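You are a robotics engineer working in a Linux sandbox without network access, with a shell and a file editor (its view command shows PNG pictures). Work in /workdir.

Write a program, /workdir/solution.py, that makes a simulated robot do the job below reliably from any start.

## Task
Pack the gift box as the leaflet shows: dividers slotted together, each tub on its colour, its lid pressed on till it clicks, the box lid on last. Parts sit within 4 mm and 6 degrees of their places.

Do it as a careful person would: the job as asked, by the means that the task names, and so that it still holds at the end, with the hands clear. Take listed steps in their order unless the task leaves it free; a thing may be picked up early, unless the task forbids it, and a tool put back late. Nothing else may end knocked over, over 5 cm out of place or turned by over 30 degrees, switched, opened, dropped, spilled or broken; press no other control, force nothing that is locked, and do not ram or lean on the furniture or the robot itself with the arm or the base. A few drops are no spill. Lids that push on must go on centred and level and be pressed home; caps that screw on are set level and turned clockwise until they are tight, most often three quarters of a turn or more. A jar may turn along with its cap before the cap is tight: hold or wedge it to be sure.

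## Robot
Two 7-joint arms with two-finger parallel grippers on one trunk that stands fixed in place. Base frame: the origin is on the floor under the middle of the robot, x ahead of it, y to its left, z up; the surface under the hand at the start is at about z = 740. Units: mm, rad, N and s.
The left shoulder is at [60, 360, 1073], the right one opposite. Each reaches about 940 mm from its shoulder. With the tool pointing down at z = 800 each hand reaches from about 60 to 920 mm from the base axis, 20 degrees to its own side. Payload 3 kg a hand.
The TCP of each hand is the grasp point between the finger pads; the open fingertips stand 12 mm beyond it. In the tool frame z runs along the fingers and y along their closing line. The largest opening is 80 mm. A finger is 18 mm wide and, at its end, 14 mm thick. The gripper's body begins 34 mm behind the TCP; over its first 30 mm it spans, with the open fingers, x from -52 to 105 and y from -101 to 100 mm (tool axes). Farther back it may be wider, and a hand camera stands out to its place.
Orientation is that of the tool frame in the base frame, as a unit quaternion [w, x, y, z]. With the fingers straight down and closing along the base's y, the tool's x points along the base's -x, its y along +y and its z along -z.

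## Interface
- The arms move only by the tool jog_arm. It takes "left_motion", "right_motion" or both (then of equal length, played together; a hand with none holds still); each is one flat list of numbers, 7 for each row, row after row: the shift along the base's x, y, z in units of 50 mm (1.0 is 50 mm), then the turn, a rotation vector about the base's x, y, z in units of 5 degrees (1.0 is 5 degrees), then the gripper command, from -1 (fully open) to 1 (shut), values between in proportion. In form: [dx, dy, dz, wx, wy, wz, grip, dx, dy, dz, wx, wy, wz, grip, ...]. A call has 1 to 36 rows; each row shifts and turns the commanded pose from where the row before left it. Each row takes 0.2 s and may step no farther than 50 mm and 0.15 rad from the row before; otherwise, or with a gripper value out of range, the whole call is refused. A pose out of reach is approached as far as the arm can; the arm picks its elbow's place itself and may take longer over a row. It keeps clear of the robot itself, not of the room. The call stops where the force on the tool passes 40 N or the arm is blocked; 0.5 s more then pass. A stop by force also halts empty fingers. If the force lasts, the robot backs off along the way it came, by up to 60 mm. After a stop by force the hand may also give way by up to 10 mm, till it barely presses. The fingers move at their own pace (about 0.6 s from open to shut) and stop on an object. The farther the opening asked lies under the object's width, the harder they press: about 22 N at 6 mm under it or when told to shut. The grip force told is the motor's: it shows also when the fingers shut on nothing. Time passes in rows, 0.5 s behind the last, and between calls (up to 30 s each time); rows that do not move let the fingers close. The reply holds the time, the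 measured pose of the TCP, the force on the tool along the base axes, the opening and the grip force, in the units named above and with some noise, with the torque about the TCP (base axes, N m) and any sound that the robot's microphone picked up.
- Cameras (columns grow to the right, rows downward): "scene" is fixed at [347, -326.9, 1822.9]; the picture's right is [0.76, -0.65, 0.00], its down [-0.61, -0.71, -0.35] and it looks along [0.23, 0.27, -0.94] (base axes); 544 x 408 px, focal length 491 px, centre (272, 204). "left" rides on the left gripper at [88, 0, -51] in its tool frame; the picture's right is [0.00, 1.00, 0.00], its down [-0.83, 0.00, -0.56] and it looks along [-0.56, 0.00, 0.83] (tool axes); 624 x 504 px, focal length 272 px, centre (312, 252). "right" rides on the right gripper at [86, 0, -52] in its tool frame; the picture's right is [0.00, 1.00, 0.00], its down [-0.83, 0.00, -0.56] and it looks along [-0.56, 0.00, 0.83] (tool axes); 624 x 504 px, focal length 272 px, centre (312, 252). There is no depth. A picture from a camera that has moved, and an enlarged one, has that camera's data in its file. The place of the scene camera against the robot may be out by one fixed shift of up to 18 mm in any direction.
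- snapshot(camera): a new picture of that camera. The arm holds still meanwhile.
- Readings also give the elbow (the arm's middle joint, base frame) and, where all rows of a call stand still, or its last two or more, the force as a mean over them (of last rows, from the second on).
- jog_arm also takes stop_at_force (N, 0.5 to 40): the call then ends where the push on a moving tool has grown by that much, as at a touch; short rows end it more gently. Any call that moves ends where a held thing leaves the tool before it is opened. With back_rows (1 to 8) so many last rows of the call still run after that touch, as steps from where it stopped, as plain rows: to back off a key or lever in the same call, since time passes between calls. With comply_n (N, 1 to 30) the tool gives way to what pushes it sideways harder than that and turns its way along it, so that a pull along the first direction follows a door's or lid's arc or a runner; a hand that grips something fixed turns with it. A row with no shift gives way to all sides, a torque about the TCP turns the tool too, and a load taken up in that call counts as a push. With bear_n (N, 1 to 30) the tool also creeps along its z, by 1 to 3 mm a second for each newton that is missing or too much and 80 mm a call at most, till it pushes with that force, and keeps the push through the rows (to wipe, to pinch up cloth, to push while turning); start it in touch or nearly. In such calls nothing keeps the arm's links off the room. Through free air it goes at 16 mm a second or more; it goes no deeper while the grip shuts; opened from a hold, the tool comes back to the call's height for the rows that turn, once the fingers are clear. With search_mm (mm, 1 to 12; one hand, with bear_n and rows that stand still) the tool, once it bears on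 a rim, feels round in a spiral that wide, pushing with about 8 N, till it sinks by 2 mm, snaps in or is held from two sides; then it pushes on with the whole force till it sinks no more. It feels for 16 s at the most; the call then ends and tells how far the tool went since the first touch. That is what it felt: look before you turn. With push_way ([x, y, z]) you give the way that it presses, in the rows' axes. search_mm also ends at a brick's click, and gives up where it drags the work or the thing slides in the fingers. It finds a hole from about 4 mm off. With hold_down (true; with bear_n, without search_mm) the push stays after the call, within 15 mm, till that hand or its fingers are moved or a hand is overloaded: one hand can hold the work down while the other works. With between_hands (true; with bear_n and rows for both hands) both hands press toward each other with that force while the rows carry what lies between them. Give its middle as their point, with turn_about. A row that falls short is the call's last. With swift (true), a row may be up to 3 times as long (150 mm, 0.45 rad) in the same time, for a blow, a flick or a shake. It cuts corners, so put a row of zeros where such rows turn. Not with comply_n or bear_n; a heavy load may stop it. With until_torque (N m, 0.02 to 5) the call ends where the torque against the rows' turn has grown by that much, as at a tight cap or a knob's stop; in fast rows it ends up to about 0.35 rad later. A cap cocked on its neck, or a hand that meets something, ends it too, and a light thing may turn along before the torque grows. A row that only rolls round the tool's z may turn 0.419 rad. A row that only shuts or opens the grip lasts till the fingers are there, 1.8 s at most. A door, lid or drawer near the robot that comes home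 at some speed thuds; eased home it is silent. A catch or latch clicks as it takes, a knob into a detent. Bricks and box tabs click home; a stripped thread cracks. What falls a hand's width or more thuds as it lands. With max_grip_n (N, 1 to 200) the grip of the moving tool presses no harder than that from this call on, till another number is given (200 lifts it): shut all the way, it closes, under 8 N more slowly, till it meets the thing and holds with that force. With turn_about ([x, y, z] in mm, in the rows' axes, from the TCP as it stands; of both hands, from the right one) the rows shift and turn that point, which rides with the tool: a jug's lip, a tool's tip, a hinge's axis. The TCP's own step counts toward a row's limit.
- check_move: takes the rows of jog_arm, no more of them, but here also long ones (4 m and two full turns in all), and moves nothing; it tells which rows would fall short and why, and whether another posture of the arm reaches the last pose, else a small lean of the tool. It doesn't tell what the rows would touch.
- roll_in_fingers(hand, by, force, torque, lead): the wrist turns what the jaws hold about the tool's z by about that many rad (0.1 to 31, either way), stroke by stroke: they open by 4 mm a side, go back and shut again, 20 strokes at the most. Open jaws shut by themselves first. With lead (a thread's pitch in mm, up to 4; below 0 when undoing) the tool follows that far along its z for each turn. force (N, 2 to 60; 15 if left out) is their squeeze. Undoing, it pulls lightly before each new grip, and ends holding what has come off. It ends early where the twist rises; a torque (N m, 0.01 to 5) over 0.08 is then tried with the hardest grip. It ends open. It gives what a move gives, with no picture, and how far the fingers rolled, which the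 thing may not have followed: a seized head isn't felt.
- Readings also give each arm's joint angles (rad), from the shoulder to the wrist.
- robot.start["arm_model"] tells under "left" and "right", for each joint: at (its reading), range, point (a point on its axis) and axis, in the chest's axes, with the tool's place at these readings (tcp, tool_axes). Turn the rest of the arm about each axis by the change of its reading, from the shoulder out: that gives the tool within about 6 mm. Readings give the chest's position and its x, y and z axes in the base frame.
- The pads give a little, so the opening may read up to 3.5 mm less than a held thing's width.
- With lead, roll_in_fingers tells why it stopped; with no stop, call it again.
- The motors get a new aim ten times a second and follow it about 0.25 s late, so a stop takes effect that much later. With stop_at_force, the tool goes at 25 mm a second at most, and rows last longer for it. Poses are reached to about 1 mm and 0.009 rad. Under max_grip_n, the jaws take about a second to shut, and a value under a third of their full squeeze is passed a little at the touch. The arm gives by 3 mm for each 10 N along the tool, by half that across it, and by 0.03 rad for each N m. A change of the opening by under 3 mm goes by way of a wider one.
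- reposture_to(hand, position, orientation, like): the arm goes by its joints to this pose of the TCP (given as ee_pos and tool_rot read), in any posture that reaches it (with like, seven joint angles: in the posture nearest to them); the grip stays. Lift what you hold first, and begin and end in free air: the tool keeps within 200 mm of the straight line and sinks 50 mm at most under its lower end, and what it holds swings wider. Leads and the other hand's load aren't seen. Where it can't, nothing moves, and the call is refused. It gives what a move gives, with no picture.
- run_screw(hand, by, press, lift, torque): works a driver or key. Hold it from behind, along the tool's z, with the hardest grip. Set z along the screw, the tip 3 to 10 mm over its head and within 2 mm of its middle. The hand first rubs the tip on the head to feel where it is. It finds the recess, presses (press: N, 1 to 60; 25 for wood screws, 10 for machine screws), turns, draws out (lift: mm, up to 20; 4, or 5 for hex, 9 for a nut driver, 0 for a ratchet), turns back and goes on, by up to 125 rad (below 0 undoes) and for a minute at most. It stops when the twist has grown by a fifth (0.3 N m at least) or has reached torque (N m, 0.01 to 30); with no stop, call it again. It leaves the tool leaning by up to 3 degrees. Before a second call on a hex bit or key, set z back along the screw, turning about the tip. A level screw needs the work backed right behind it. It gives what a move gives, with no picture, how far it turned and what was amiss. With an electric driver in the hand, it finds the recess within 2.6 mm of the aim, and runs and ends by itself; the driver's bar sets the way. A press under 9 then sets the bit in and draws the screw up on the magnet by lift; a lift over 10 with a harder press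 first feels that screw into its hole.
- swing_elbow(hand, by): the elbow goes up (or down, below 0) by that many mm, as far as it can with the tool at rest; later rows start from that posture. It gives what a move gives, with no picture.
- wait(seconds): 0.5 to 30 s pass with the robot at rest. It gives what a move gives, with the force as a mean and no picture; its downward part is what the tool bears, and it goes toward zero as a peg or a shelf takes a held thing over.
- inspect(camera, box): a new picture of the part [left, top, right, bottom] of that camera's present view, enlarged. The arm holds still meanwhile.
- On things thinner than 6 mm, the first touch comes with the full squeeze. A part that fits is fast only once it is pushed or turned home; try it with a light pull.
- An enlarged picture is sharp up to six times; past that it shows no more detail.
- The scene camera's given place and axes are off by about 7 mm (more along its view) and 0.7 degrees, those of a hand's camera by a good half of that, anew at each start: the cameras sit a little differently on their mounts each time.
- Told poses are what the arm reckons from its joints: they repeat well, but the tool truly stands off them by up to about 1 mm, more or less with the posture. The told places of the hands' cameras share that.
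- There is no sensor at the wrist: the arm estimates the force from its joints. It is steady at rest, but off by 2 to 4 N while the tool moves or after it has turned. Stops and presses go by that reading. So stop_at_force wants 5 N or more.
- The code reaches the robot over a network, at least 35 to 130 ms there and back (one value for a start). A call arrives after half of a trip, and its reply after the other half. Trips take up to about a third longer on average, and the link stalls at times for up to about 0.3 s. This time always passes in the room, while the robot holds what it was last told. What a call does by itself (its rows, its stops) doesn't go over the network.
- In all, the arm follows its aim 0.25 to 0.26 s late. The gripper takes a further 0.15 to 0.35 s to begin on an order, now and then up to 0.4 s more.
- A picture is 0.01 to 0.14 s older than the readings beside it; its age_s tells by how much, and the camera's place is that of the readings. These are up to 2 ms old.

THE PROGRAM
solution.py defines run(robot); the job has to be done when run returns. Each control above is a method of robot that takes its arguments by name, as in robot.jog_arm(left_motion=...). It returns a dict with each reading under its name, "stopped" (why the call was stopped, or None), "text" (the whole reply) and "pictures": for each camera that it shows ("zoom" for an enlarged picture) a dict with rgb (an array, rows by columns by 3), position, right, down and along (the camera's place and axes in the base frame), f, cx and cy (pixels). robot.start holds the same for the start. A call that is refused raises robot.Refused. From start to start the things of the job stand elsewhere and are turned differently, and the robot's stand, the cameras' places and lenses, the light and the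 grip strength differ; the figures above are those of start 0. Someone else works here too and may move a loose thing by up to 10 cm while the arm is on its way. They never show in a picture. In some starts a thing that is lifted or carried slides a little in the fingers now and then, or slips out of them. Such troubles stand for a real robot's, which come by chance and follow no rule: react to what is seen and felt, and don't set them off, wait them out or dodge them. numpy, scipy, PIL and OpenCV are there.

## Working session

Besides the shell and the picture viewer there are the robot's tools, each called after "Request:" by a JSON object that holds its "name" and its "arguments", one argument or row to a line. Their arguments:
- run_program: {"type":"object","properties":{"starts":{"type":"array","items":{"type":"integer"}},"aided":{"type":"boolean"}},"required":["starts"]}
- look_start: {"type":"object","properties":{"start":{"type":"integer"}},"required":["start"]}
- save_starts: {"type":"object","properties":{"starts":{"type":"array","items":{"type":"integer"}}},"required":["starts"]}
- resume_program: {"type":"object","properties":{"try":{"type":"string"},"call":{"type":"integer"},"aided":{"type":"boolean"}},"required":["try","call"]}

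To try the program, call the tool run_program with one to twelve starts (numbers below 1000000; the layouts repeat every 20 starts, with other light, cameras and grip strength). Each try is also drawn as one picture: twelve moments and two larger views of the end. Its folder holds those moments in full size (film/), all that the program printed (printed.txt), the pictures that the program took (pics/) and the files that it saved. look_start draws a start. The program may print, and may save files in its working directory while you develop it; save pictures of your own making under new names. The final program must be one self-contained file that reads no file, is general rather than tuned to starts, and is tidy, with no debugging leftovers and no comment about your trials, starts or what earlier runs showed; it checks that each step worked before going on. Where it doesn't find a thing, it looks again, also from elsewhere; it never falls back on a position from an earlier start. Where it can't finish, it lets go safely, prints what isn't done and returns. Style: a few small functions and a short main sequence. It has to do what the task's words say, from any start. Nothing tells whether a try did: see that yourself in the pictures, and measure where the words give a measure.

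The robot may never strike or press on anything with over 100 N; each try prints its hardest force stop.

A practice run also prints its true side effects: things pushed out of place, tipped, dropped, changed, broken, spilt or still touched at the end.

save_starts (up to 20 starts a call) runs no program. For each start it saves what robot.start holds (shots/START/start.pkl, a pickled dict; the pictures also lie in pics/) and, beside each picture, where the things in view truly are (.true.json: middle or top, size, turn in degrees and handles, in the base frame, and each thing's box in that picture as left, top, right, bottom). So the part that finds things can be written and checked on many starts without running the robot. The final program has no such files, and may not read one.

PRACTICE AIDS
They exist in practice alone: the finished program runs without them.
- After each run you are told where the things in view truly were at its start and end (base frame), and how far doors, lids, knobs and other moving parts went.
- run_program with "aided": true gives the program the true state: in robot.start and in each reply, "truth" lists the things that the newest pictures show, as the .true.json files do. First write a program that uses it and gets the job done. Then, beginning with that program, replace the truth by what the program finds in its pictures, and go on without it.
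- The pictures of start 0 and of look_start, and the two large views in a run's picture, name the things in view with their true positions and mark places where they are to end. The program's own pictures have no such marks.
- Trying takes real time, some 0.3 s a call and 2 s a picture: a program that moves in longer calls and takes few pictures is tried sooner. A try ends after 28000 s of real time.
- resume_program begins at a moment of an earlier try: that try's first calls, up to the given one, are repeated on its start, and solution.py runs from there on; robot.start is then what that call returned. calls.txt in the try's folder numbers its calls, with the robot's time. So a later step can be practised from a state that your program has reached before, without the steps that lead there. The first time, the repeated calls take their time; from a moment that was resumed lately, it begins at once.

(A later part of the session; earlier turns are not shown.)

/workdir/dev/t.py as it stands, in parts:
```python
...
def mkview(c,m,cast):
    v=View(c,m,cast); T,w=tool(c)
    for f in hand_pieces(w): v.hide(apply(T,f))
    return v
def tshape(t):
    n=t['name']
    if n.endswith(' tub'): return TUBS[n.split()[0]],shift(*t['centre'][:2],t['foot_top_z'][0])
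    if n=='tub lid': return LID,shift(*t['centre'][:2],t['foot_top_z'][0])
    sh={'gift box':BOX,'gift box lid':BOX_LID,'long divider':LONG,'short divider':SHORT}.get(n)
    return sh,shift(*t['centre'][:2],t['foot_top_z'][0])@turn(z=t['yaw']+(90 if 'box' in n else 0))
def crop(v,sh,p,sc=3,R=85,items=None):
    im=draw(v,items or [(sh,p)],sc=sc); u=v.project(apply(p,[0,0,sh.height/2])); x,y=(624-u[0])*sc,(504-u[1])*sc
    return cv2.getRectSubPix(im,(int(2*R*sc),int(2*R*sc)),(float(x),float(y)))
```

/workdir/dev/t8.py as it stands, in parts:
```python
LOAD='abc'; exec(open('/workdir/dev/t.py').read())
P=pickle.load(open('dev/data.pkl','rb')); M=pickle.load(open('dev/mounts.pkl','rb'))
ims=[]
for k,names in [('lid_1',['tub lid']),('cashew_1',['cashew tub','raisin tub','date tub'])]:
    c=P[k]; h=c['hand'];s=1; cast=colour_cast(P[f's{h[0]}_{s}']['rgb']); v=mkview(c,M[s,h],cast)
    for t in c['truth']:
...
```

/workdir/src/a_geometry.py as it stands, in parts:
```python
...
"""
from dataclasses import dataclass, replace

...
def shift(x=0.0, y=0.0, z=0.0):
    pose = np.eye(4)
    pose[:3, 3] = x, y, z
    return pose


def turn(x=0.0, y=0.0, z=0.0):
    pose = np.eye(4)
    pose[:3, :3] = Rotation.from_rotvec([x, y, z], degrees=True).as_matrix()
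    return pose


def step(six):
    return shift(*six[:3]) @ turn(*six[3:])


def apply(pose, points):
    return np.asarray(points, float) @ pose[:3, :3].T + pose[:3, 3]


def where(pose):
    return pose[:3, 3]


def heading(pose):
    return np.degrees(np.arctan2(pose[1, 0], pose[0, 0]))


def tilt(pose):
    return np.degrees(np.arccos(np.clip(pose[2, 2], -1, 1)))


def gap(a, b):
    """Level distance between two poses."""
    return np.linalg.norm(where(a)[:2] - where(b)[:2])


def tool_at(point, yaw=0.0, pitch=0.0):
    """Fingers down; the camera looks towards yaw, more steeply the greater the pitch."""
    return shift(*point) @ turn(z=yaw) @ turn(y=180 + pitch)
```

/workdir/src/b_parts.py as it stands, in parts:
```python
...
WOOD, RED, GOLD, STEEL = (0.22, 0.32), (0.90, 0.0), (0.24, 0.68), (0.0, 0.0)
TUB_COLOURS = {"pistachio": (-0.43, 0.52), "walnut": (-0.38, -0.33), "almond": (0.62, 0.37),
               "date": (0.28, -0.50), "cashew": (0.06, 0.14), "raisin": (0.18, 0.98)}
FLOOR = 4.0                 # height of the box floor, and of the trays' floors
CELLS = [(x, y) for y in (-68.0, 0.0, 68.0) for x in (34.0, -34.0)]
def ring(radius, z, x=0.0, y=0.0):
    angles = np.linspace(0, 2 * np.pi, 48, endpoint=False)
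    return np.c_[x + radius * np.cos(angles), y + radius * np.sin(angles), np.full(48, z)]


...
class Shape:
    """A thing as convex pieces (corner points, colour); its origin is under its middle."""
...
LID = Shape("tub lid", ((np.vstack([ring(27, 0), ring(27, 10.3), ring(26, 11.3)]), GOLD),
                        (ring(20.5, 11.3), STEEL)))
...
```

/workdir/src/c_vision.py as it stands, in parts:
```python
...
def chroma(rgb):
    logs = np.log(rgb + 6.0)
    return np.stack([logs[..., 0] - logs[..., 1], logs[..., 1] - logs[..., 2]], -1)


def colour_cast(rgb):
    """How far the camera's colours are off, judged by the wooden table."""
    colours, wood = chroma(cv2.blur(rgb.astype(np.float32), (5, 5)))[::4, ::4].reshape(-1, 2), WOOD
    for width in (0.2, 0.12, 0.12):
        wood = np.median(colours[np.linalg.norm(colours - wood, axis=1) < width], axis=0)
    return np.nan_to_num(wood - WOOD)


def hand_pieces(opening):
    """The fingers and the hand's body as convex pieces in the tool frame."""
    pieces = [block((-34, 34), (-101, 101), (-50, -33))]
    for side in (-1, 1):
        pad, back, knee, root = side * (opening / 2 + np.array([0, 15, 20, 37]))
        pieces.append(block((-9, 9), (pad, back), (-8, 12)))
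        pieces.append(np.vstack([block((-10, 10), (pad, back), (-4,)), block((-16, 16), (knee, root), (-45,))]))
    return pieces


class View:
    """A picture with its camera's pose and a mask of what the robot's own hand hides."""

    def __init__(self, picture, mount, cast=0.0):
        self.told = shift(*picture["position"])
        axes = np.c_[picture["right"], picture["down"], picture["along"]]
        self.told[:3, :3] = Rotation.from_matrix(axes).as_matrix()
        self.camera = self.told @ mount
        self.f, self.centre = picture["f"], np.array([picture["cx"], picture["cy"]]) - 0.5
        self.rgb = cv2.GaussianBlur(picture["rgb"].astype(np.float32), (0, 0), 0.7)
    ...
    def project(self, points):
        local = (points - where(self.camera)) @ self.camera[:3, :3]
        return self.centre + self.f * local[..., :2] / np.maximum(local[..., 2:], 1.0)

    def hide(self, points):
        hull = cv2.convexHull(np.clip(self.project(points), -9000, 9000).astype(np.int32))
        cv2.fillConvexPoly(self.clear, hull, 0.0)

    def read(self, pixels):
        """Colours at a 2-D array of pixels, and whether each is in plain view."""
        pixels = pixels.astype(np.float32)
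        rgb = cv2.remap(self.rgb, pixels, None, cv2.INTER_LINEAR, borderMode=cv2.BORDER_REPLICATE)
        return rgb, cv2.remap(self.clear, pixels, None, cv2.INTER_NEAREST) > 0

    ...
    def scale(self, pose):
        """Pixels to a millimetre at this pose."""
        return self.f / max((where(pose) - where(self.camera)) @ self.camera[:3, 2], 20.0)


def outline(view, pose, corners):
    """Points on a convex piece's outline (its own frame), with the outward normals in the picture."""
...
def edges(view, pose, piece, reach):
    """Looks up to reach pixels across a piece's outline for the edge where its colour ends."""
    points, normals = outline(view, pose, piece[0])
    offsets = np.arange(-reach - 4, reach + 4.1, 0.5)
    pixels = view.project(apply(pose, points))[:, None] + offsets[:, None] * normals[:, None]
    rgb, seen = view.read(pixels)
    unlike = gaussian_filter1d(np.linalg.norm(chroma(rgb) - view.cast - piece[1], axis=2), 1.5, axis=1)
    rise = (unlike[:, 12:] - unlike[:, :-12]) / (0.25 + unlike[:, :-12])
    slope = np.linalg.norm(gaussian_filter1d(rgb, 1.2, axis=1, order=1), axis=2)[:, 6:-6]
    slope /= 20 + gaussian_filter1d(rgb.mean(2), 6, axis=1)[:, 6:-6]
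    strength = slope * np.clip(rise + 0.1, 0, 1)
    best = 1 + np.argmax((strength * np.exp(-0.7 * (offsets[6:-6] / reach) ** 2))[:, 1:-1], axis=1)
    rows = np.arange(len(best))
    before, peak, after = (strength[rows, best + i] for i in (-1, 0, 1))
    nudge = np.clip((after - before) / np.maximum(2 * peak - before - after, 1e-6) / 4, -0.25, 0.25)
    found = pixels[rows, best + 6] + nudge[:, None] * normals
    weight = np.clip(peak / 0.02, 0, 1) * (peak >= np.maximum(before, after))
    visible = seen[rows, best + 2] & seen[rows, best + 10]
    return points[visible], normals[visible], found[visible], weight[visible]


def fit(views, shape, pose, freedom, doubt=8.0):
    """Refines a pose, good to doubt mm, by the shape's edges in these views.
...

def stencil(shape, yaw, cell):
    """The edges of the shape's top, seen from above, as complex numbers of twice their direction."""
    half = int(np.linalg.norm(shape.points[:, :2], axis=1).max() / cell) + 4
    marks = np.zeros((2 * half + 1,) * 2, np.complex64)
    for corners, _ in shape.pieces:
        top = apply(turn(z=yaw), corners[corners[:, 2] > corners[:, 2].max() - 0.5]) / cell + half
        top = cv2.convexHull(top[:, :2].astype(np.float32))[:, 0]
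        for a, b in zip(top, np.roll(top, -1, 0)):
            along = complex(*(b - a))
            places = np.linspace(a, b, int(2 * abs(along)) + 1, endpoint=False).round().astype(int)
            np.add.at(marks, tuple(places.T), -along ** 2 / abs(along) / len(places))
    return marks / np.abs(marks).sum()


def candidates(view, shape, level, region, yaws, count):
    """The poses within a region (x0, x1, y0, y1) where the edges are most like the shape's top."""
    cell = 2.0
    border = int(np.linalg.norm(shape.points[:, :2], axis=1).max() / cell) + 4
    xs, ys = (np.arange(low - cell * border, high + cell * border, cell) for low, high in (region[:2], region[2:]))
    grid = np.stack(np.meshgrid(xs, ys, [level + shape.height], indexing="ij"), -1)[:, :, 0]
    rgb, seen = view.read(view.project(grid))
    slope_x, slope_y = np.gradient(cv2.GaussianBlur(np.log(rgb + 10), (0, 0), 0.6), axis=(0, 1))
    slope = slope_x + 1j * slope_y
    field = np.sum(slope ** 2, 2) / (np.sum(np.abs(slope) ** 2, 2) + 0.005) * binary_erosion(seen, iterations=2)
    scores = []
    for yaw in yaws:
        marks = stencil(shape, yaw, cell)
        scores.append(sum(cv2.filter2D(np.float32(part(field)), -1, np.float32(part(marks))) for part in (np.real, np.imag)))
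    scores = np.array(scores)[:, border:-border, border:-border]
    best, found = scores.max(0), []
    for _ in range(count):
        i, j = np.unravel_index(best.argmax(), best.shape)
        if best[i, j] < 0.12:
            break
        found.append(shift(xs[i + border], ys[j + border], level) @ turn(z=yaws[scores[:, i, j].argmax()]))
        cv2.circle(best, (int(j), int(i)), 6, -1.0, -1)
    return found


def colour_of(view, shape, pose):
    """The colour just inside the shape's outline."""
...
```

View /workdir/view/a.png

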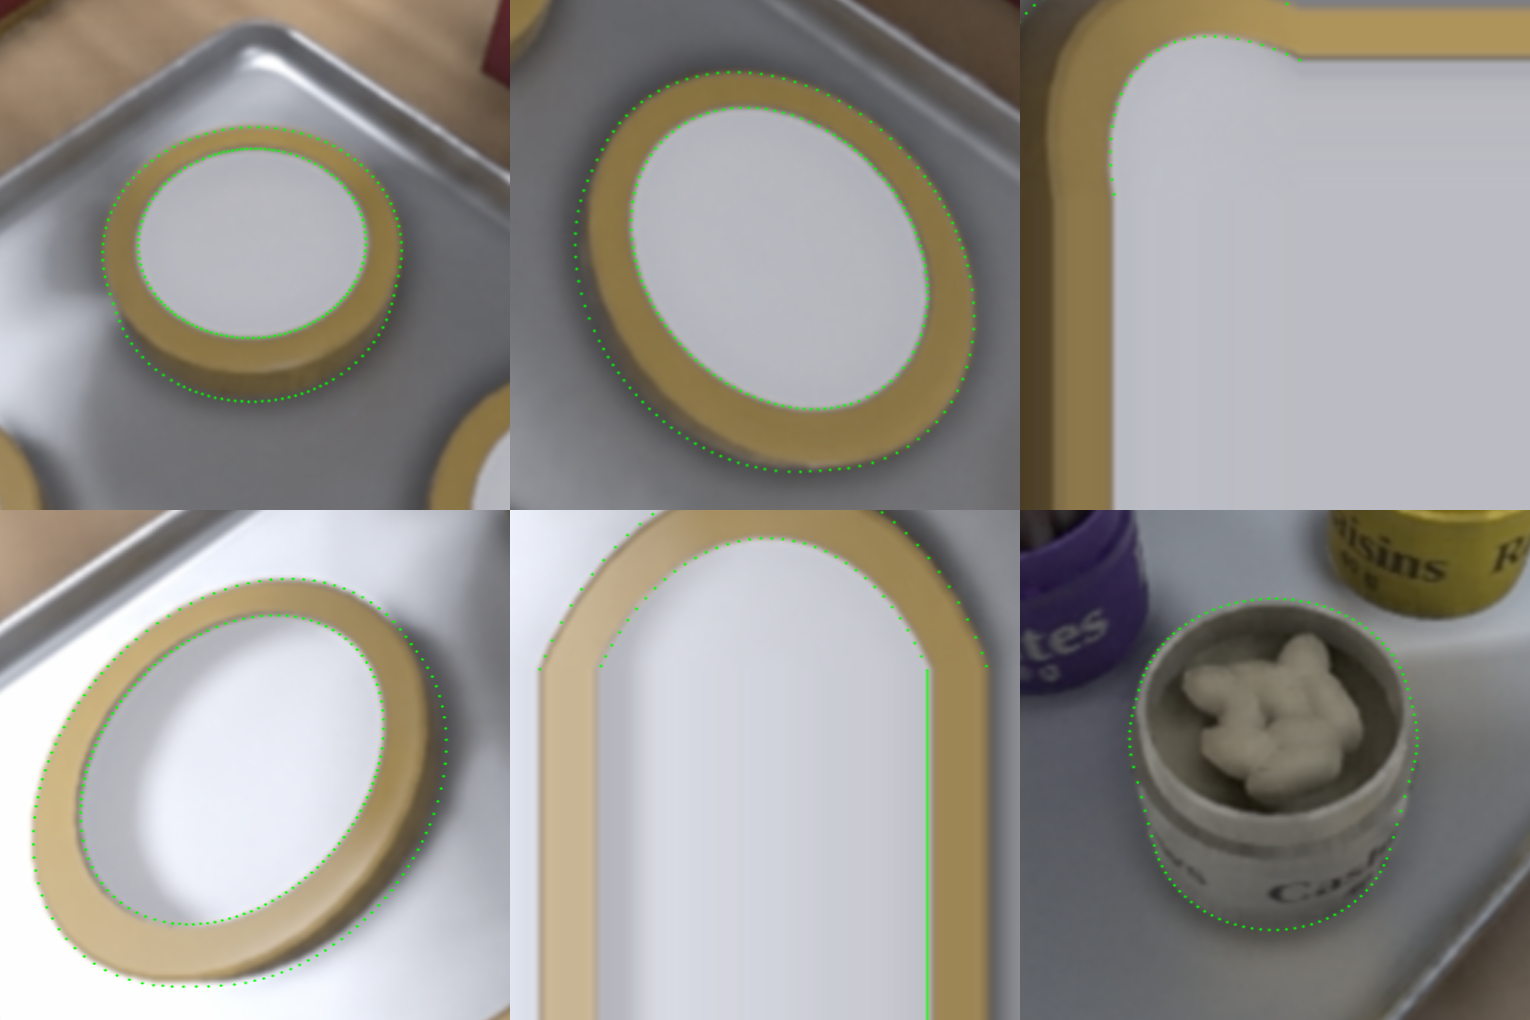

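```bash
cd /workdir && python - <<'E'
s=open('/workdir/src/c_vision.py').read()
old=s[s.index("    unlike = gaussian_filter1d"):s.index("    slope = np.linalg.norm(gaussian_filter1d(rgb")]
new='''    if piece[1] is HOLLOW:
        brightness = np.log(gaussian_filter1d(rgb.mean(2), 1.0, axis=1) + 10)
        rise = 10 * (brightness[:, 7:-5] - brightness[:, 5:-7])
    else:
        unlike = gaussian_filter1d(np.linalg.norm(chroma(rgb) - view.cast - piece[1], axis=2), 1.5, axis=1)
        rise = (unlike[:, 12:] - unlike[:, :-12]) / (0.25 + unlike[:, :-12])
'''
s=s.replace(old,new)
open('/workdir/src/c_vision.py','w').write(s)
s=open('/workdir/src/b_parts.py').read()
s=s.replace("FLOOR = 4.0","HOLLOW = None               # in place of a colour: darker than its rim\nFLOOR = 4.0")
open('/workdir/src/b_parts.py','w').write(s)
E
cat > dev/t9.py <<'E'
LOAD='abc'; exec(open('/workdir/dev/t.py').read())
P=pickle.load(open('dev/data.pkl','rb')); M=pickle.load(open('dev/mounts.pkl','rb'))
def dims(obs,mk,x0):
    x=np.array(x0,float)
    for it in range(3):
        rows=[]
        for v,p0,name in obs:
            sh=mk(x,name); p,m=fit([v],sh,p0,[3,3,0,0,0,0],2)
            if m<.45: continue
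            E=[edges(v,p,pc,3) for pc in sh.pieces]; idx=[]
            for pc,(pts,n,f,w) in zip(sh.pieces,E):
                idx.append(np.argmin(np.linalg.norm(pts[:,None]-pc[0][None],axis=2),1))
            rows.append((v,p,name,sh,E,idx,m))
        def res(y):
            r=[]
            for i,(v,p,name,sh,E,idx,m) in enumerate(rows):
                s2=mk(y[:len(x)],name); q=shift(*y[len(x)+2*i:len(x)+2*i+2])@p
                for pc,pc2,(pts,n,f,w),ix in zip(sh.pieces,s2.pieces,E,idx):
                    r.append(w*np.sum((v.project(apply(q,pts+(pc2[0]-pc[0])[ix]))-f)*n,1))
            return np.concatenate(r)
        r=least_squares(res,np.r_[x,np.zeros(2*len(rows))],loss='cauchy',f_scale=.4,max_nfev=8); x=r.x[:len(x)]
        print(x,len(rows),np.mean([r[-1] for r in rows]))
lo=[];to=[]
for k,c in P.items():
    s=int(k[-1]);h=c['hand']; v=mkview(c,M[s,h],colour_cast(P[f's{h[0]}_{s}']['rgb']))
    for t in c['truth']:
        sh,p=tshape(t)
        if sh is None or v.scale(p)<1.25 or not v.read(v.project(apply(p,sh.points))[None])[1].all(): continue
        if sh is LID: lo.append((v,p,''))
        elif sh.name.endswith(' tub'): to.append((v,p,sh.name.split()[0]))
dims(lo[:20],lambda x,n:Shape('l',((np.vstack([ring(x[2],0),ring(x[2],x[3]-.7),ring(x[2]-.7,x[3])]),GOLD),(ring(x[0],x[1]),STEEL))),[20.8,11,27,11])
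dims(to[:30],lambda x,n:Shape('t',((np.vstack([ring(x[0],.5),ring(x[1],33.5),ring(x[2],42)]),TUB_COLOURS[n]),(ring(x[3],x[4]),HOLLOW))),[26,26,23.5,22,42])
E
python dev/t9.py
```

```text
[21.03 10.33 27.13 11.13] 16 0.7772191562677419
[21.06 10.27 27.13 11.14] 16 0.8375483492293374
[21.06 10.3  27.13 11.15] 16 0.8328855629983554
[25.96 26.18 23.65 22.17 41.64] 30 0.8065041520344842
[25.94 26.21 23.67 22.18 41.57] 30 0.8237602168396001
[25.93 26.21 23.69 22.18 41.62] 30 0.8155525103710085
```

```bash
cd /workdir && cat > src/b_parts.py <<'E'
# ---------------------------------------------------------------- the parts

# Colours are (log red/green, log green/blue), which shade hardly changes.
WOOD, RED, GOLD, STEEL = (0.22, 0.32), (0.90, 0.0), (0.24, 0.68), (0.0, 0.0)
TUB_COLOURS = {"pistachio": (-0.41, 0.50), "walnut": (-0.27, -0.28), "almond": (0.60, 0.36),
               "date": (0.26, -0.47), "cashew": (0.06, 0.14), "raisin": (0.18, 0.90)}
HOLLOW = None               # in place of a colour: darker than its rim
FLOOR = 4.0                 # height of the box floor, and of the trays' floors
CELLS = [(x, y) for y in (-68.0, 0.0, 68.0) for x in (34.0, -34.0)]


def ring(radius, z, x=0.0, y=0.0):
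    angles = np.linspace(0, 2 * np.pi, 48, endpoint=False)
    return np.c_[x + radius * np.cos(angles), y + radius * np.sin(angles), np.full(48, z)]


def block(x, y, z):
    return np.array([(a, b, c) for a in x for b in y for c in z], float)


@dataclass(frozen=True, eq=False)
class Shape:
    """A thing as convex pieces (corner points, colour); its origin is under its middle."""
    name: str
    pieces: tuple
    rounding: float = 0.0   # radius of its corners, seen from above

    @property
    def points(self):
        return np.vstack([corners for corners, _ in self.pieces])

    @property
    def size(self):
        """Half its length, half its width, and its height."""
        return self.points.max(0)

    @property
    def colour(self):
        return self.pieces[0][1]


def tub_shape(name):
    body = np.vstack([ring(26, 0.5), ring(26.1, 33.5), ring(23.6, 41.8)])
    return Shape(name + " tub", ((body, TUB_COLOURS[name]), (ring(22.1, 41.8), HOLLOW)), 26)


def divider_shape(name, length):
    return Shape(name + " divider", ((block((-length / 2, length / 2), (-1, 1), (0, 26)), GOLD),))


BOX = Shape("box", ((block((-71, 71), (-105, 105), (FLOOR, 30)), RED),))
BOX_LID = Shape("box lid", ((block((-76, 76), (-110, 110), (0, 38)), RED),))
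LONG, SHORT = divider_shape("long", 202), divider_shape("short", 134)
TUBS = {name: tub_shape(name) for name in TUB_COLOURS}
LID = Shape("tub lid", ((ring(21, 10.2), STEEL),
                        (np.vstack([ring(27.1, 0), ring(27.1, 10.3), ring(26.4, 11)]), GOLD)), 27)
TRAY = Shape("tray", ((np.vstack([ring(14, z, x, y) for x in (-73.5, 73.5) for y in (-108.5, 108.5)
                                  for z in (2, 13)]), STEEL),), 14)


E
python - <<'E'
s=open('/workdir/src/c_vision.py').read()
a=s.index('def stencil(')
s=s[:a]+'''def stencil(shape, yaw, cell):
    """The edges of the shape's top, seen from above, as complex numbers of twice their direction."""
    half = int(np.linalg.norm(shape.size[:2]) / cell) + 4
    marks = np.zeros((2 * half + 1,) * 2, np.complex64)
    for corners, _ in shape.pieces:
        top = apply(turn(z=yaw), corners[corners[:, 2] > corners[:, 2].max() - 0.5]) / cell + half
        top = cv2.convexHull(top[:, :2].astype(np.float32))[:, 0]
        for a, b in zip(top, np.roll(top, -1, 0)):
            along = complex(*(b - a))
            places = np.linspace(a, b, int(2 * abs(along)) + 1, endpoint=False).round().astype(int)
            np.add.at(marks, tuple(places.T), -along ** 2 / abs(along) / len(places))
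    return marks / np.abs(marks).sum()


def candidates(view, shape, level, region, yaws, count):
    """The poses within a region (x0, x1, y0, y1) where edges of its colour are most like the shape's top."""
    cell = 2.0
    border = int(np.linalg.norm(shape.size[:2]) / cell) + 4
    xs, ys = (np.arange(low - cell * border, high + cell * border, cell) for low, high in (region[:2], region[2:]))
    grid = np.stack(np.meshgrid(xs, ys, [level + shape.size[2]], indexing="ij"), -1)[:, :, 0]
    rgb, seen = view.read(view.project(grid))
    width = np.clip(0.5 * np.linalg.norm(np.subtract(shape.colour, WOOD)), 0.15, 0.3)
    likeness = np.exp(-np.sum((chroma(rgb) - view.cast - shape.colour) ** 2, 2) / width ** 2)
    slope_x, slope_y = np.gradient(cv2.GaussianBlur(np.log(rgb + 10), (0, 0), 0.6), axis=(0, 1))
    slope = slope_x + 1j * slope_y
    field = np.sum(slope ** 2, 2) / (np.sum(np.abs(slope) ** 2, 2) + 0.005)
    field *= (0.15 + cv2.dilate(likeness, np.ones((3, 3)))) * binary_erosion(seen, iterations=2)
    scores = np.array([sum(cv2.filter2D(np.float32(part(field)), -1, np.float32(part(marks))) for part in (np.real, np.imag))
                       for marks in (stencil(shape, yaw, cell) for yaw in yaws)])[:, border:-border, border:-border]
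    best, found = scores.max(0), []
    while len(found) < count and best.max() > 0.06:
        i, j = np.unravel_index(best.argmax(), best.shape)
        found.append(shift(xs[i + border], ys[j + border], level) @ turn(z=yaws[scores[:, i, j].argmax()]))
        cv2.circle(best, (int(j), int(i)), 6, -1.0, -1)
    return found


def has_its_colour(view, shape, pose):
    """Whether the colour just inside the outline is the shape's own rather than another thing's."""
    points, normals = outline(view, pose, shape.pieces[0][0])
    inwards = np.array([1.5, 2.5])[:, None, None] * max(view.scale(pose), 1.0) * normals
    rgb, seen = view.read(view.project(apply(pose, points)) - inwards)
    if not seen.any():
        return False
    colour = np.median(chroma(rgb[seen]), axis=0) - view.cast
    distances = np.linalg.norm(colour - [shape.colour, WOOD, RED, GOLD, STEEL, *TUB_COLOURS.values()], axis=1)
    return distances[0] < distances.min() + 0.08


def find(view, shape, level, region, yaws=(0,), count=8):
    """The poses of the things of this shape that stand within a region, the best match first."""
    freedom = [8, 8, 1, 0, 0, 4 * (len(yaws) > 1)]
    fits = [fit([view], shape, pose, freedom) for pose in candidates(view, shape, level, region, yaws, count)]
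    found = []
    for pose, match in sorted(fits, key=lambda pair: -pair[1]):
        if match > 0.45 and has_its_colour(view, shape, pose) and all(gap(pose, other) > 25 for other in found):
            found.append(pose)
    return found


'''
s=s.replace('''    def hide(self, points):
        hull = cv2.convexHull(np.clip(self.project(points), -9000, 9000).astype(np.int32))
        cv2.fillConvexPoly(self.clear, hull, 0.0)
''','''    def without(self, blocks):
        """The same view, less what these convex blocks hide."""
        view = copy(self)
        view.clear = self.clear.copy()
        for corners in blocks:
            if np.max((corners - where(self.camera)) @ self.camera[:3, 2]) > 1:
                hull = cv2.convexHull(np.clip(self.project(corners), -30000, 30000).astype(np.int32))
                cv2.fillConvexPoly(view.clear, hull, 0.0)
        return view
''').replace("a mask of what the robot's own hand hides","a mask of what is in plain view")
s=s.replace("block((-34, 34), (-101, 101), (-50, -33))","block((-30, 30), (-101, 101), (-60, -35))")
open('/workdir/src/c_vision.py','w').write(s)
s=open('/workdir/src/a_geometry.py').read()
s=s.replace("from dataclasses","from copy import copy\nfrom dataclasses")
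s=s.rstrip()+"\n\n\n"
open('/workdir/src/a_geometry.py','w').write(s)
s=open('/workdir/dev/t.py').read()
s=s.replace('''    for f in hand_pieces(w): v.hide(apply(T,f))
    return v''','''    return v.without([apply(T,f) for f in hand_pieces(w)])''').replace('sh.height','sh.size[2]')
open('/workdir/dev/t.py','w').write(s)
E
cat > dev/t7.py <<'E'
LOAD='abc'; exec(open('/workdir/dev/t.py').read())
P=pickle.load(open('dev/data.pkl','rb')); M=pickle.load(open('dev/mounts.pkl','rb'))
D=[(LONG,748,(550,900,50,450),np.arange(60,121,3)),(SHORT,748,(550,900,50,450),np.arange(60,121,3))]
TB=[(t,742,(280,850,-280,620),[0]) for t in TUBS.values()]
jobs={'sl':[(TRAY,740,(300,800,50,550),np.arange(-30,31,4)),(BOX,740,(400,800,-250,200),np.arange(-30,31,3))]+D+TB,
 'sr':[(TRAY,740,(300,800,-550,-50),np.arange(-30,31,4)),(BOX_LID,740,(500,950,-600,-100),np.arange(-30,31,3)),(LID,744,(300,800,-750,0),[0])],
 'rack':D}
for s in range(4):
  for k,js in jobs.items():
    c=P[f'{k}_{s}']; h=c['hand']; cast=colour_cast(P[f's{h[0]}_{s}']['rgb']); v=mkview(c,M[s,h],cast); items=[]
    T=[tshape(t) for t in P[f's{h[0]}_{s}']['truth']+c['truth']]; L=[]; t0=time.time()
    for sh,lev,reg,yaws in js:
      o=[]
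      for p in find(v,sh,lev,reg,yaws):
        m=fit([v],sh,p,[0]*6,1)[1]
        ds=[np.r_[(where(p)-where(q))[:2]] for a,q in T if a is sh]
        d=min(ds,key=lambda d:np.linalg.norm(d[:2])) if ds else np.full(2,99)
        o.append(f'{m:.2f}/{np.linalg.norm(d):.0f}')
      L.append(sh.name+' '+' '.join(o))
    print(s,k,' | '.join(L),round(time.time()-t0,1))
E
python dev/t7.py
```

```text
0 sl tray 0.57/140 | box 0.80/0 0.47/27 | long divider 0.53/2 0.50/33 0.48/39 | short divider 0.90/1 0.86/1 0.69/49 0.54/47 0.55/34 | pistachio tub 0.81/1 | walnut tub 0.87/1 | almond tub 0.80/1 | date tub 0.85/1 | cashew tub 0.76/1 | raisin tub  3.6
0 sr tray 0.59/140 | box lid 0.79/2 0.48/26 | tub lid 1.00/2 0.95/2 0.92/76 0.89/2 0.89/1 0.79/2 1.5
0 rack long divider 0.55/1 | short divider 0.76/1 0.75/0 0.54/48 0.54/48 0.8
1 sl tray 0.61/140 | box 0.70/2 | long divider 0.73/1 | short divider 0.82/1 0.87/1 0.65/48 | pistachio tub 0.79/1 | walnut tub 0.88/1 | almond tub 0.67/1 | date tub 0.68/1 | cashew tub 0.73/1 | raisin tub  3.5
1 sr tray 0.85/140 | box lid 0.73/2 0.45/30 | tub lid 1.00/1 0.96/1 0.93/1 0.95/1 0.91/75 0.82/2 1.5
1 rack long divider 0.55/2 | short divider 0.80/1 0.79/1 0.7
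2 sl tray 0.64/140 | box 0.70/2 | long divider 0.57/2 0.47/40 0.42/57 | short divider 0.90/3 0.83/3 0.57/29 0.49/48 | pistachio tub 0.72/2 | walnut tub 0.67/2 | almond tub 0.73/3 | date tub 0.83/1 | cashew tub 0.65/2 | raisin tub  3.5
2 sr tray 0.88/140 | box lid 0.68/0 0.54/31 0.47/30 | tub lid 0.99/1 0.98/76 0.94/0 0.92/1 0.91/1 0.92/0 1.4
2 rack long divider 0.50/2 | short divider 0.78/0 0.70/0 0.47/46 0.46/27 0.7
3 sl tray 0.68/140 | box 0.71/1 | long divider 0.64/1 | short divider 0.86/2 0.80/3 0.48/44 | pistachio tub 0.77/2 | walnut tub 0.87/1 | almond tub 0.84/3 | date tub 0.78/2 | cashew tub 0.79/1 | raisin tub 0.87/3 3.4
3 sr tray 0.88/140 | box lid 0.80/1 | tub lid 0.94/0 0.94/0 0.93/0 0.91/1 0.90/91 0.87/0 1.4
3 rack long divider 0.50/1 0.46/47 | short divider 0.69/1 0.43/47 0.7
```

```bash
cd /workdir && cat > src/d_arm.py <<'E'
# ---------------------------------------------------------------- moving


class Setback(Exception):
    """A step that did not work out."""


def need(condition, complaint):
    if not condition:
        raise Setback(complaint)


class Arm:
    """One arm with its gripper and its camera."""

    def __init__(self, robot, name, side):
        self.robot, self.name, self.side = robot, name, side
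        self.reply, self.opening = robot.start, 80.0
        self.mount, self.cast = np.eye(4), colour_cast(robot.start["pictures"][name]["rgb"])

    @property
    def pose(self):
        w, x, y, z = self.reply[self.name + "_tool_rot"]
        pose = shift(*self.reply[self.name + "_ee_pos"])
        pose[:3, :3] = Rotation.from_quat([x, y, z, w]).as_matrix()
        return pose

    @property
    def width(self):
        return self.reply[self.name + "_gripper_width"]

    def hand(self):
        return [apply(self.pose, piece) for piece in hand_pieces(self.width)]

    def way_to(self, goal):
        turning = Rotation.from_matrix(goal[:3, :3] @ self.pose[:3, :3].T).as_rotvec(degrees=True)
        return np.r_[where(goal) - where(self.pose), turning]

    def jog(self, way, shares, **options):
        """Goes the way in rows of these shares; returns why it was stopped, if it was."""
        rows = [[*share * way[:3] / 50, *share * way[3:] / 5, 1 - self.opening / 40] for share in shares]
        for first in range(0, len(rows), 36):
            motion = [float(number) for row in rows[first:first + 36] for number in row]
            self.reply = self.robot.jog_arm(**{self.name + "_motion": motion}, **options)
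            if self.reply["stopped"]:
                break
        return self.reply["stopped"]

    def move(self, goal):
        """Goes straight to a pose through free air, easing in and out."""
        way = self.way_to(goal)
        count = int(max(np.linalg.norm(way[:3]) / 28, np.linalg.norm(way[3:]) / 5)) + 2
        shares = np.diff(1 - np.cos(np.linspace(0, np.pi, count + 1))) / 2
        stopped = self.jog(way, [*shares, 0, 0])
        need(not stopped, f"the {self.name} hand was stopped: {stopped}")

    def settle(self, goal):
        """Goes to a pose and corrects what it is off."""
        for _ in range(4):
            self.move(goal)
            way = self.way_to(goal)
            if np.linalg.norm(way[:2]) < 0.4 and abs(way[2]) < 0.6 and np.linalg.norm(way[3:]) < 0.25:
                break
        need(np.linalg.norm(way) < 3, f"the {self.name} hand does not reach")

    def feel(self, goal, force):
        """Goes slowly to a pose; returns whether it met something on the way."""
        way = self.way_to(goal)
        count = int(np.linalg.norm(way[:3]) / 2.5) + 1
        return bool(self.jog(way, [1 / count] * count + [0], stop_at_force=force))

    def rise(self, height):
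        if where(self.pose)[2] < height:
            self.move(shift(z=height - where(self.pose)[2]) @ self.pose)

    def fingers(self, opening):
        self.opening = opening
        self.jog(np.zeros(6), [0, 0, 0, 0])

    def look(self):
        picture = self.robot.snapshot(camera=self.name)["pictures"][self.name]
        return View(picture, self.mount, self.cast).without(self.hand())


E
cat > src/e_bench.py <<'E'
# ---------------------------------------------------------------- the bench

SAFE = TABLE + 100          # the fingers, and all that they hold but the box lid, clear everything here
TURNS = np.arange(-30, 31, 3)
ON_TABLE = [6, 6, 0.5, 0, 0, 3]


class Bench:
    """The two arms and what is known of the box."""

    def __init__(self, robot):
        self.left, self.right = Arm(robot, "left", 1), Arm(robot, "right", -1)
        self.box = shift(590, -30, TABLE)
        self.cells = {}     # each tub's cell, in the box's frame
        self.packed = []    # (shape, pose in the box's frame) of what sticks out of the box

    def near_box(self, x, y, z):
        return where(self.box) + [x, y, z]

    def park(self, arm):
        arm.rise(SAFE)
        arm.move(tool_at(self.near_box(-60, 380 * arm.side, 260)))

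    def survey(self, arm, attempt=0):
        """A picture of this arm's half of the table, from another place at each attempt."""
        x, y, pitch = [(-40, 270, 15), (20, 350, 25), (-110, 170, 5)][attempt % 3]
        arm.rise(SAFE)
        arm.opening = 80
        arm.move(tool_at(self.near_box(x, (y if arm.side > 0 else -70 - y), 320), 0, pitch))
        return arm.look()

    def region(self, arm):
        x, y, _ = where(self.box)
        return (x - 260, x + 300, y - 250, y + 700) if arm.side > 0 else (x - 260, x + 300, y - 750, y + 100)

    def refind_box(self, views):
        hidden = [apply(self.box @ pose, shape.points) for shape, pose in self.packed]
        pose, match = fit([view.without(hidden) for view in views], BOX, self.box, ON_TABLE, 5)
        need(match > 0.4, "the box is not where it was")
        self.box = pose


def find_box(bench, view):
    found = find(view, BOX, TABLE, (400, 800, -250, 200), TURNS, 3)
    need(found, "the box is not to be seen")
    bench.box = found[0]


def read_spots(view, box):
    """Which tub belongs in which cell, by the colours on the box's floor."""
    colours = [np.median(view.colours(apply(box, ring(20, FLOOR, *cell))[None])[0][0], axis=0) for cell in CELLS]
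    names, unlike = list(TUB_COLOURS), np.array(colours)[:, None] - list(TUB_COLOURS.values())
    cells, tubs = linear_sum_assignment(np.sum(unlike ** 2, axis=2))
    return {names[tub]: shift(*CELLS[cell], FLOOR) for cell, tub in zip(cells, tubs)}


def calibrate(bench, arm):
    """Finds how the camera truly sits on the hand, from three looks at the empty box."""
    sights, marks = [], np.vstack([BOX.points, [(*cell, FLOOR) for cell in CELLS]])
    for x, y, z, yaw, pitch in [(-40, 0, 160, 0, 5), (-30, 0, 200, -45, -5), (20, 20, 160, -90, 15)]:
        arm.move(tool_at(bench.near_box(x, y * arm.side, z), yaw * arm.side, pitch))
        view = arm.look()
        found = candidates(view, BOX, TABLE, (400, 800, -250, 200), TURNS, 2)
        need(found, "the box is not to be seen")
        pose, _ = max((fit([view], BOX, pose, [10, 10, 8, 0.5, 0.5, 5], 14) for pose in found), key=lambda pair: pair[1])
        bench.cells = bench.cells or read_spots(view, pose)
        spots = [(apply(cell, ring(27, 0)), TUB_COLOURS[name]) for name, cell in bench.cells.items()]
        pose, match = fit([view], replace(BOX, pieces=(*BOX.pieces, *spots)), pose, [10, 10, 8, 1, 1, 5], 6)
        need(match > 0.55, "the box is not seen clearly")
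        sights.append((view, view.project(apply(pose, marks))))

    def misses(guess):
        for view, _ in sights:
            view.camera = view.told @ step(guess[:6])
        box = shift(*guess[6:8], TABLE) @ turn(z=guess[8])
        return np.ravel([view.project(apply(box, marks)) - pixels for view, pixels in sights])

    best = least_squares(misses, [0, 0, 0, 0, 0, 0, *where(pose)[:2], heading(pose)])
    need(np.std(best.fun) < 1.5, "the looks at the box disagree")
    arm.mount, bench.box = step(best.x[:6]), shift(*best.x[6:8], TABLE) @ turn(z=best.x[8])


def get_ready(bench, attempt):
    bench.cells = {}
    for arm in (bench.right, bench.left):
        arm.rise(TABLE + 220)
        bench.park(arm)
    find_box(bench, bench.survey(bench.left, attempt + 2))
    bench.park(bench.left)
    for arm in (bench.right, bench.left):
        calibrate(bench, arm)
        bench.park(arm)


E
cat > src/f_handling.py <<'E'
# ---------------------------------------------------------------- picking and placing


@dataclass(frozen=True, eq=False)
class Grasp:
    """How a thing is handled."""
    tool: np.ndarray        # the tool's pose in the thing's frame
    width: float            # what the gripper reads when it holds the thing
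    opening: float          # the gripper's opening round it
    depth: float            # how far it sinks into its place
    lookout: tuple          # from where it is looked at, as a shift of the tool in the thing's frame


def clearance(points, shape, pose):
    """How near these points come to a standing thing; of a tray only the rim counts."""
    local = apply(np.linalg.inv(pose), points)
    beyond = np.abs(local[:, :2]) - shape.size[:2] + shape.rounding
    outside = np.linalg.norm(np.maximum(beyond, 0), axis=1) + np.minimum(beyond.max(1), 0) - shape.rounding
    if shape is TRAY:
        outside = np.abs(outside + 3.5) - 3.5
    return np.maximum(outside, 2 * (local[:, 2] - shape.size[2])).min()


def roomiest(arm, pose, grasp, obstacles):
    """A round thing's pose turned so that the hand has most room to take it, and that room."""
    edge = grasp.opening / 2
    points = np.vstack([block((-9, 0, 9), (-edge - 14, -edge, edge, edge + 14), (12,)),
                        block((-12, 12), (-edge - 24, edge + 24), (-18,)),
                        block((-32, 0, 32), np.linspace(-100, 100, 11), (-34,)), block((60, 80, 105), (-20, 20), (-34,))])
    poses = [shift(*where(pose)) @ turn(z=-arm.side * (45 + yaw)) for yaw in sorted(range(-85, 86, 5), key=abs)]
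    rooms = [min([7.0] + [clearance(apply(pose @ grasp.tool, points), *thing) for thing in obstacles]) for pose in poses]
    return poses[int(np.argmax(rooms))], max(rooms)


def lean_for(arm, pose):
    """How far the fingers must lean forward to reach this place."""
    return np.clip((gap(pose, shift(60, 360 * arm.side)) - 780) / 3.5, 0, 15)


def pick(arm, shape, pose, grasp):
    """Takes a thing, after a last look at it from close by, and lifts it."""
    arm.opening = grasp.opening
    arm.move(pose @ shift(*grasp.lookout) @ grasp.tool)
    view = arm.look()
    pose, match = fit([view], shape, pose, [6, 6, 0.3, 0, 0, 0 if shape.rounding else 3])
    need(match > 0.4 and has_its_colour(view, shape, pose), f"the {shape.name} is not where it was")
    goal = pose @ grasp.tool
    arm.settle(shift(z=grasp.depth + 6) @ goal)
    need(not arm.feel(goal, 8), f"the fingers met something beside the {shape.name}")
    arm.fingers(0)
    need(abs(arm.width - grasp.width) < 2, f"the fingers missed the {shape.name}")
    arm.rise(where(goal)[2] + 62)


def held_at(arm, shape, tool, views):
    """The tool's pose in the frame of the thing that it holds, which may have slid."""
    pose, match = fit(views, shape, arm.pose @ np.linalg.inv(tool), [8, 0.5, 8, 0.3, 6, 0.3], 12)
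    need(match > 0.35, f"the {shape.name} is not seen in the hand")
    return np.linalg.inv(pose) @ arm.pose


def watch(arm, point, yaw, elevation, distance):
    """Brings the camera to look at a point from this direction and distance."""
    tool = tool_at((0, 0, 0), yaw, elevation - 56)
    arm.move(shift(*point - apply(tool, np.array([86, 0, -52]) + distance * np.array([-0.56, 0, 0.83]))) @ tool)


def place(bench, arm, shape, grasp, locate, watcher=None):
    """Sets the held thing into its place, locate(views), and keeps hold of it; returns the tool's pose on it."""
    tool, target = grasp.tool, locate([])
    for _ in range(4):
        arm.move(target @ shift(*grasp.lookout) @ tool)
        need(abs(arm.width - grasp.width) < 2, f"the {shape.name} slipped out")
        if watcher:
            watcher(target @ shift(*grasp.lookout))
        views = bench.looks(arm, both=bool(watcher))
        tool = held_at(arm, shape, tool, views)
        target = locate([view.without([apply(arm.pose @ np.linalg.inv(tool), shape.points)]) for view in views])
        goal = target @ tool
        arm.settle(shift(z=grasp.depth + 6) @ goal)
        arm.feel(shift(z=-4) @ goal, 7)
        if where(arm.pose)[2] < where(goal)[2] + 3:
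            return tool
        arm.rise(where(goal)[2] + grasp.depth + 6)
    raise Setback(f"the {shape.name} does not go into its place")


def let_go(arm, grasp):
    arm.fingers(min(arm.width + 10, 80))
    arm.rise(SAFE)


E
cat > src/g_job.py <<'E'
# ---------------------------------------------------------------- the job


def in_box(bench, place_in_box):
    def locate(views):
        if views:
            bench.refind_box(views)
        return bench.box @ place_in_box
    return locate


def standing(view, shape, region, trays):
    """The round things of a shape in view, each at the height of the table or of the tray under it."""
    found = []
    for pose in find(view, shape, TABLE + FLOOR / 2, region, count=14 if shape is LID else 6):
        on_tray = any(np.all(np.abs(where(np.linalg.inv(tray) @ pose)[:2]) < TRAY.size[:2]) for tray in trays)
        found.append(fit([view], shape, shift(*where(pose)[:2], TABLE + FLOOR * on_tray), [4, 4, 0, 0, 0, 0], 3)[0])
    return found


def loose_things(bench, arm, attempt):
    """What stands round the box on this arm's side, as (shape, pose)."""
    view = bench.survey(arm, attempt)
    view = view.without([apply(bench.box, block((-71, 71), (-105, 105), (0, 40)))])
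    region = bench.region(arm)
    trays = find(view, TRAY, TABLE, region, TURNS, 3)
    things = [(TRAY, pose) for pose in trays]
    for shape in TUBS.values() if arm is bench.left else [LID]:
        things += [(shape, pose) for pose in standing(view, shape, region, trays)]
    if arm is bench.right:
        things += [(BOX_LID, pose) for pose in find(view, BOX_LID, TABLE, region, TURNS, 3)[:1]]
    return things


def choose(bench, arm, shape, grasp, things):
    """Of the loose things of this shape, the one that is easiest to take: its pose and the hand's room."""
    fixed = [(BOX, bench.box)] + [(thing, bench.box @ pose) for thing, pose in bench.packed]
    fixed += [(BOW, pose) for thing, pose in things if thing is BOX_LID]
    choices = [roomiest(arm, pose, grasp, fixed + [other for other in things if other[1] is not pose])
               for thing, pose in things if thing is shape]
    need(choices, f"no {shape.name} is to be seen")
    return max(choices, key=lambda choice: choice[1] - gap(choice[0], bench.box) / 1000)


def pack_divider(bench, attempt, shape, seat):
    arm, offset = bench.left, 69 if shape is LONG else 35
    grasp = Grasp(tool_at((-offset, 0, 20)), 2, 20, 26, (0, -20, 62))
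    arm.opening = 80
    arm.move(tool_at(bench.near_box(*[(40, 280, 190), (90, 330, 230), (0, 230, 160)][attempt % 3]), 0, 5))
    x, y, _ = where(bench.box)
    found = find(arm.look(), shape, TABLE + 8, (x, x + 300, y + 150, y + 450), TURNS - 90)
    need(found, f"no {shape.name} is to be seen")
    pick(arm, shape, found[0], grasp)
    place(bench, arm, shape, grasp, in_box(bench, seat),
          lambda pose: watch(bench.right, apply(pose, (0, 0, 0)), heading(pose) + 90, 32, 300))
    let_go(arm, grasp)
    bench.park(bench.right)


def pack_tub(bench, attempt, name):
    arm, shape, seat = bench.left, TUBS[name], bench.cells[name] @ turn(z=-45)
    lean = lean_for(arm, bench.box @ seat)
    grasp = Grasp(tool_at((0, 0, 39.5 + lean / 8), 0, -lean), 51, 70, 26, (0, 0, 58))
    pose, room = choose(bench, arm, shape, grasp, loose_things(bench, arm, attempt))
    pick(arm, shape, pose, grasp)
    place(bench, arm, shape, grasp, in_box(bench, seat))
    let_go(arm, grasp)
    bench.packed.append((shape, seat))


def close_tub(bench, attempt, name):
    arm, shape, seat = bench.right, TUBS[name], bench.cells[name] @ turn(z=45)
    lean = lean_for(arm, bench.box @ seat)
    grasp = Grasp(tool_at((0, 0, 14 + lean / 8), 0, -lean), 53, 64, 12, (30, 0, 58))

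    def locate(views):
        tub = bench.box @ seat
        if views:
            tub, match = fit(views, shape, tub, [3, 3, 0.3, 0, 0, 0], 4)
            need(match > 0.35, f"the {shape.name} is not in its place")
        return tub @ shift(z=35)

    pose, room = choose(bench, arm, LID, grasp, loose_things(bench, arm, attempt))
    need(room > 1, "no room to take a lid")
    pick(arm, LID, pose, grasp)
    place(bench, arm, LID, grasp, locate)
    arm.feel(shift(z=-10) @ arm.pose, 22)
    let_go(arm, grasp)
    bench.packed.append((LID, seat @ shift(z=34)))


def close_box(bench, attempt):
    arm = bench.right
    grasp = Grasp(tool_at((0, 0, 52), 90), 22, 40, 36, (0, 0, 70))
    found = [pose for shape, pose in loose_things(bench, arm, attempt) if shape is BOX_LID]
    need(found, "the box lid is not to be seen")
    pick(arm, BOX_LID, found[0], grasp)
    place(bench, arm, BOX_LID, grasp, in_box(bench, shift(z=14)),
          lambda pose: watch(bench.left, apply(pose, (0, 0, -20)), -50, 32, 340))
    let_go(arm, grasp)


def persist(bench, action, *details):
    """Tries a step till it works; returns the last setback if it never does."""
    for attempt in range(4):
        try:
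            return action(bench, attempt, *details)
        except Setback as setback:
            trouble = setback
            print(setback)
            for arm in (bench.left, bench.right):
                arm.fingers(max(arm.opening, min(arm.width + 10, 80)))
                bench.park(arm)
    return trouble


def run(robot):
    bench = Bench(robot)
    persist(bench, get_ready)
    persist(bench, pack_divider, LONG, shift(z=FLOOR) @ turn(z=-90))
    persist(bench, pack_divider, SHORT, shift(0, -34.2, FLOOR))
    persist(bench, pack_divider, SHORT, shift(0, 34.2, FLOOR))
    for name in bench.cells:
        persist(bench, pack_tub, name)
    bench.park(bench.left)
    for name in reversed(bench.cells):
        persist(bench, close_tub, name)
    persist(bench, close_box)
    bench.park(bench.right)
    bench.park(bench.left)
E
python - <<'E'
s=open('/workdir/src/b_parts.py').read()
s=s.replace('LONG, SHORT = ','BOW = Shape("bow", ((block((-16, 16), (-38, 38), (38, 55)), GOLD),))\nLONG, SHORT = ')
open('/workdir/src/b_parts.py','w').write(s)
s=open('/workdir/src/e_bench.py').read()
s=s.replace('''    def region(self, arm):''','''    def looks(self, arm, both):
        """This arm's view, and with both the other's too, less the hand in its way."""
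        other = self.right if arm is self.left else self.left
        return [arm.look().without(other.hand()), other.look().without(arm.hand())] if both else [arm.look()]

    def region(self, arm):''')
open('/workdir/src/e_bench.py','w').write(s)
E
cat > dev/wrap.py <<'E'


# ================================================================ DEV ONLY
import pickle as _pk, time as _tm, sys as _sys, traceback as _tb
np.set_printoptions(precision=1, suppress=True, linewidth=200)
_LOG = open('log.txt', 'w'); _CALLS = []; _STATE = {'truth': None, 'pic': 0, 'quiet': 0, 'fits': []}
def _log(*a): print(*a, file=_LOG, flush=True)
class _Rec:
    def __init__(s, r):
        s.r = r; s.start = r.start; s.Refused = r.Refused; _CALLS.append(('start', {}, s.pack(r.start)))
    def pack(s, rep):
        rep = dict(rep)
        rep['pictures'] = {k: {**v, 'rgb': cv2.imencode('.png', v['rgb'], [cv2.IMWRITE_PNG_COMPRESSION, 1])[1]} for k, v in (rep.get('pictures') or {}).items()}
        return rep
    def __getattr__(s, n):
        def call(**kw):
            rep = getattr(s.r, n)(**kw); _CALLS.append((n, kw, s.pack(rep)))
            if rep.get('truth'): _STATE['truth'] = rep['truth']
            if n in ('snapshot', 'inspect'): _STATE['pic'] = len(_CALLS) - 1; _log(f'  #{len(_CALLS)-1} {n} {kw}')
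            elif n != 'check_move':
                h = 'left' if 'left_motion' in kw or kw.get('hand') == 'left' else 'right'
                heard = [l for l in rep['text'].split('\n') if 'heard' in l]
                if len(kw) > 1 or rep['stopped'] or heard or _VERB:
                    _log(f'  #{len(_CALLS)-1} t={rep["t"]} {h}', rep[h + '_ee_pos'], 'F', rep[h + '_contact_force'], 'w', rep[h + '_gripper_width'], {k: v for k, v in kw.items() if 'motion' not in k}, (rep['stopped'] or '')[20:70], *heard)
            return rep
        return call
_VERB = False
def _truth_err(shape, pose):
    nm = {'box': 'gift box', 'box lid': 'gift box lid'}.get(shape.name, shape.name)
    c = apply(pose, (0, 0, {'box lid': 27.5}.get(shape.name, shape.size[2] / 2)))
    ts = [t for t in _STATE['truth'] or [] if t['name'] == nm]
    if not ts: return ''
    t = min(ts, key=lambda t: np.linalg.norm(c - t['centre']))
    dy = (heading(pose) - t['yaw'] - (90 if 'box' in nm else 0) + 90) % 180 - 90
    return f'err {c - t["centre"]} ' + ('' if shape.rounding else f'dyaw {dy:.1f} ') + f'ttilt {t["tilt"]}'
_fit = fit
def fit(views, shape, pose, freedom, doubt=8.0):
    p, m = _fit(views, shape, pose, freedom, doubt)
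    who = _sys._getframe(1).f_code.co_name
    if who not in ('find', '<genexpr>', '<listcomp>', 'standing'):
        _log(f'    fit {who} {shape.name} m={m:.2f} at', where(p), f'h={heading(p):.1f} tilt={tilt(p):.1f} moved', where(np.linalg.inv(pose) @ p), _truth_err(shape, p))
        _STATE['fits'].append((_STATE['pic'], who, views, shape, p) if _REPLAY else None)
    return p, m
_REPLAY = False
_find = find
def find(view, shape, *a, **k):
    r = _find(view, shape, *a, **k)
    if r: _log(f'    find {shape.name}', *[np.r_[where(p)[:2], heading(p)].round() for p in r])
    if _REPLAY: _STATE['fits'] += [(_STATE['pic'], 'find', [view], shape, p) for p in r]
    return r
_persist = persist
def persist(bench, action, *d):
    _log('==', action.__name__, *[x if isinstance(x, str) else getattr(x, 'name', '') for x in d], f'call {len(_CALLS)-1}')
    return _persist(bench, action, *d)
_need = need
def need(c, t):
    if not c: _log('!! SETBACK', t)
    _need(c, t)
_choose = choose
def choose(*a):
    r = _choose(*a); _log('    choose', where(r[0]), f'yaw {heading(r[0]):.0f} room {r[1]:.1f}'); return r
_settle = Arm.settle
def _s(self, goal):
    n = len(_CALLS); _settle(self, goal); _log(f'    settle x{len(_CALLS)-n}', np.array2string(self.way_to(goal), precision=2), 'goal', where(goal))
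Arm.settle = _s
_cal = calibrate
def calibrate(bench, arm):
    _cal(bench, arm); _log('    mount', where(arm.mount), Rotation.from_matrix(arm.mount[:3, :3]).as_rotvec(degrees=True), 'box', where(bench.box), f'{heading(bench.box):.2f}', _truth_err(BOX, bench.box))
_run = run
def run(robot):
    t0 = _tm.time()
    try: _run(_Rec(robot))
    except Exception: _log(_tb.format_exc()); raise
    finally:
        _log('real', round(_tm.time() - t0), 'calls', len(_CALLS))
        if not _REPLAY: _pk.dump(_CALLS, open('calls.pkl', 'wb'))
E
cat > dev/build.sh <<'E'
#!/bin/sh
cd /workdir
cat src/*.py > solution.py
[ "$1" = final ] || cat dev/wrap.py >> solution.py
python -c "import ast;ast.parse(open('/workdir/solution.py').read())"
E
chmod +x dev/build.sh; dev/build.sh
```

```text
(no output)
```

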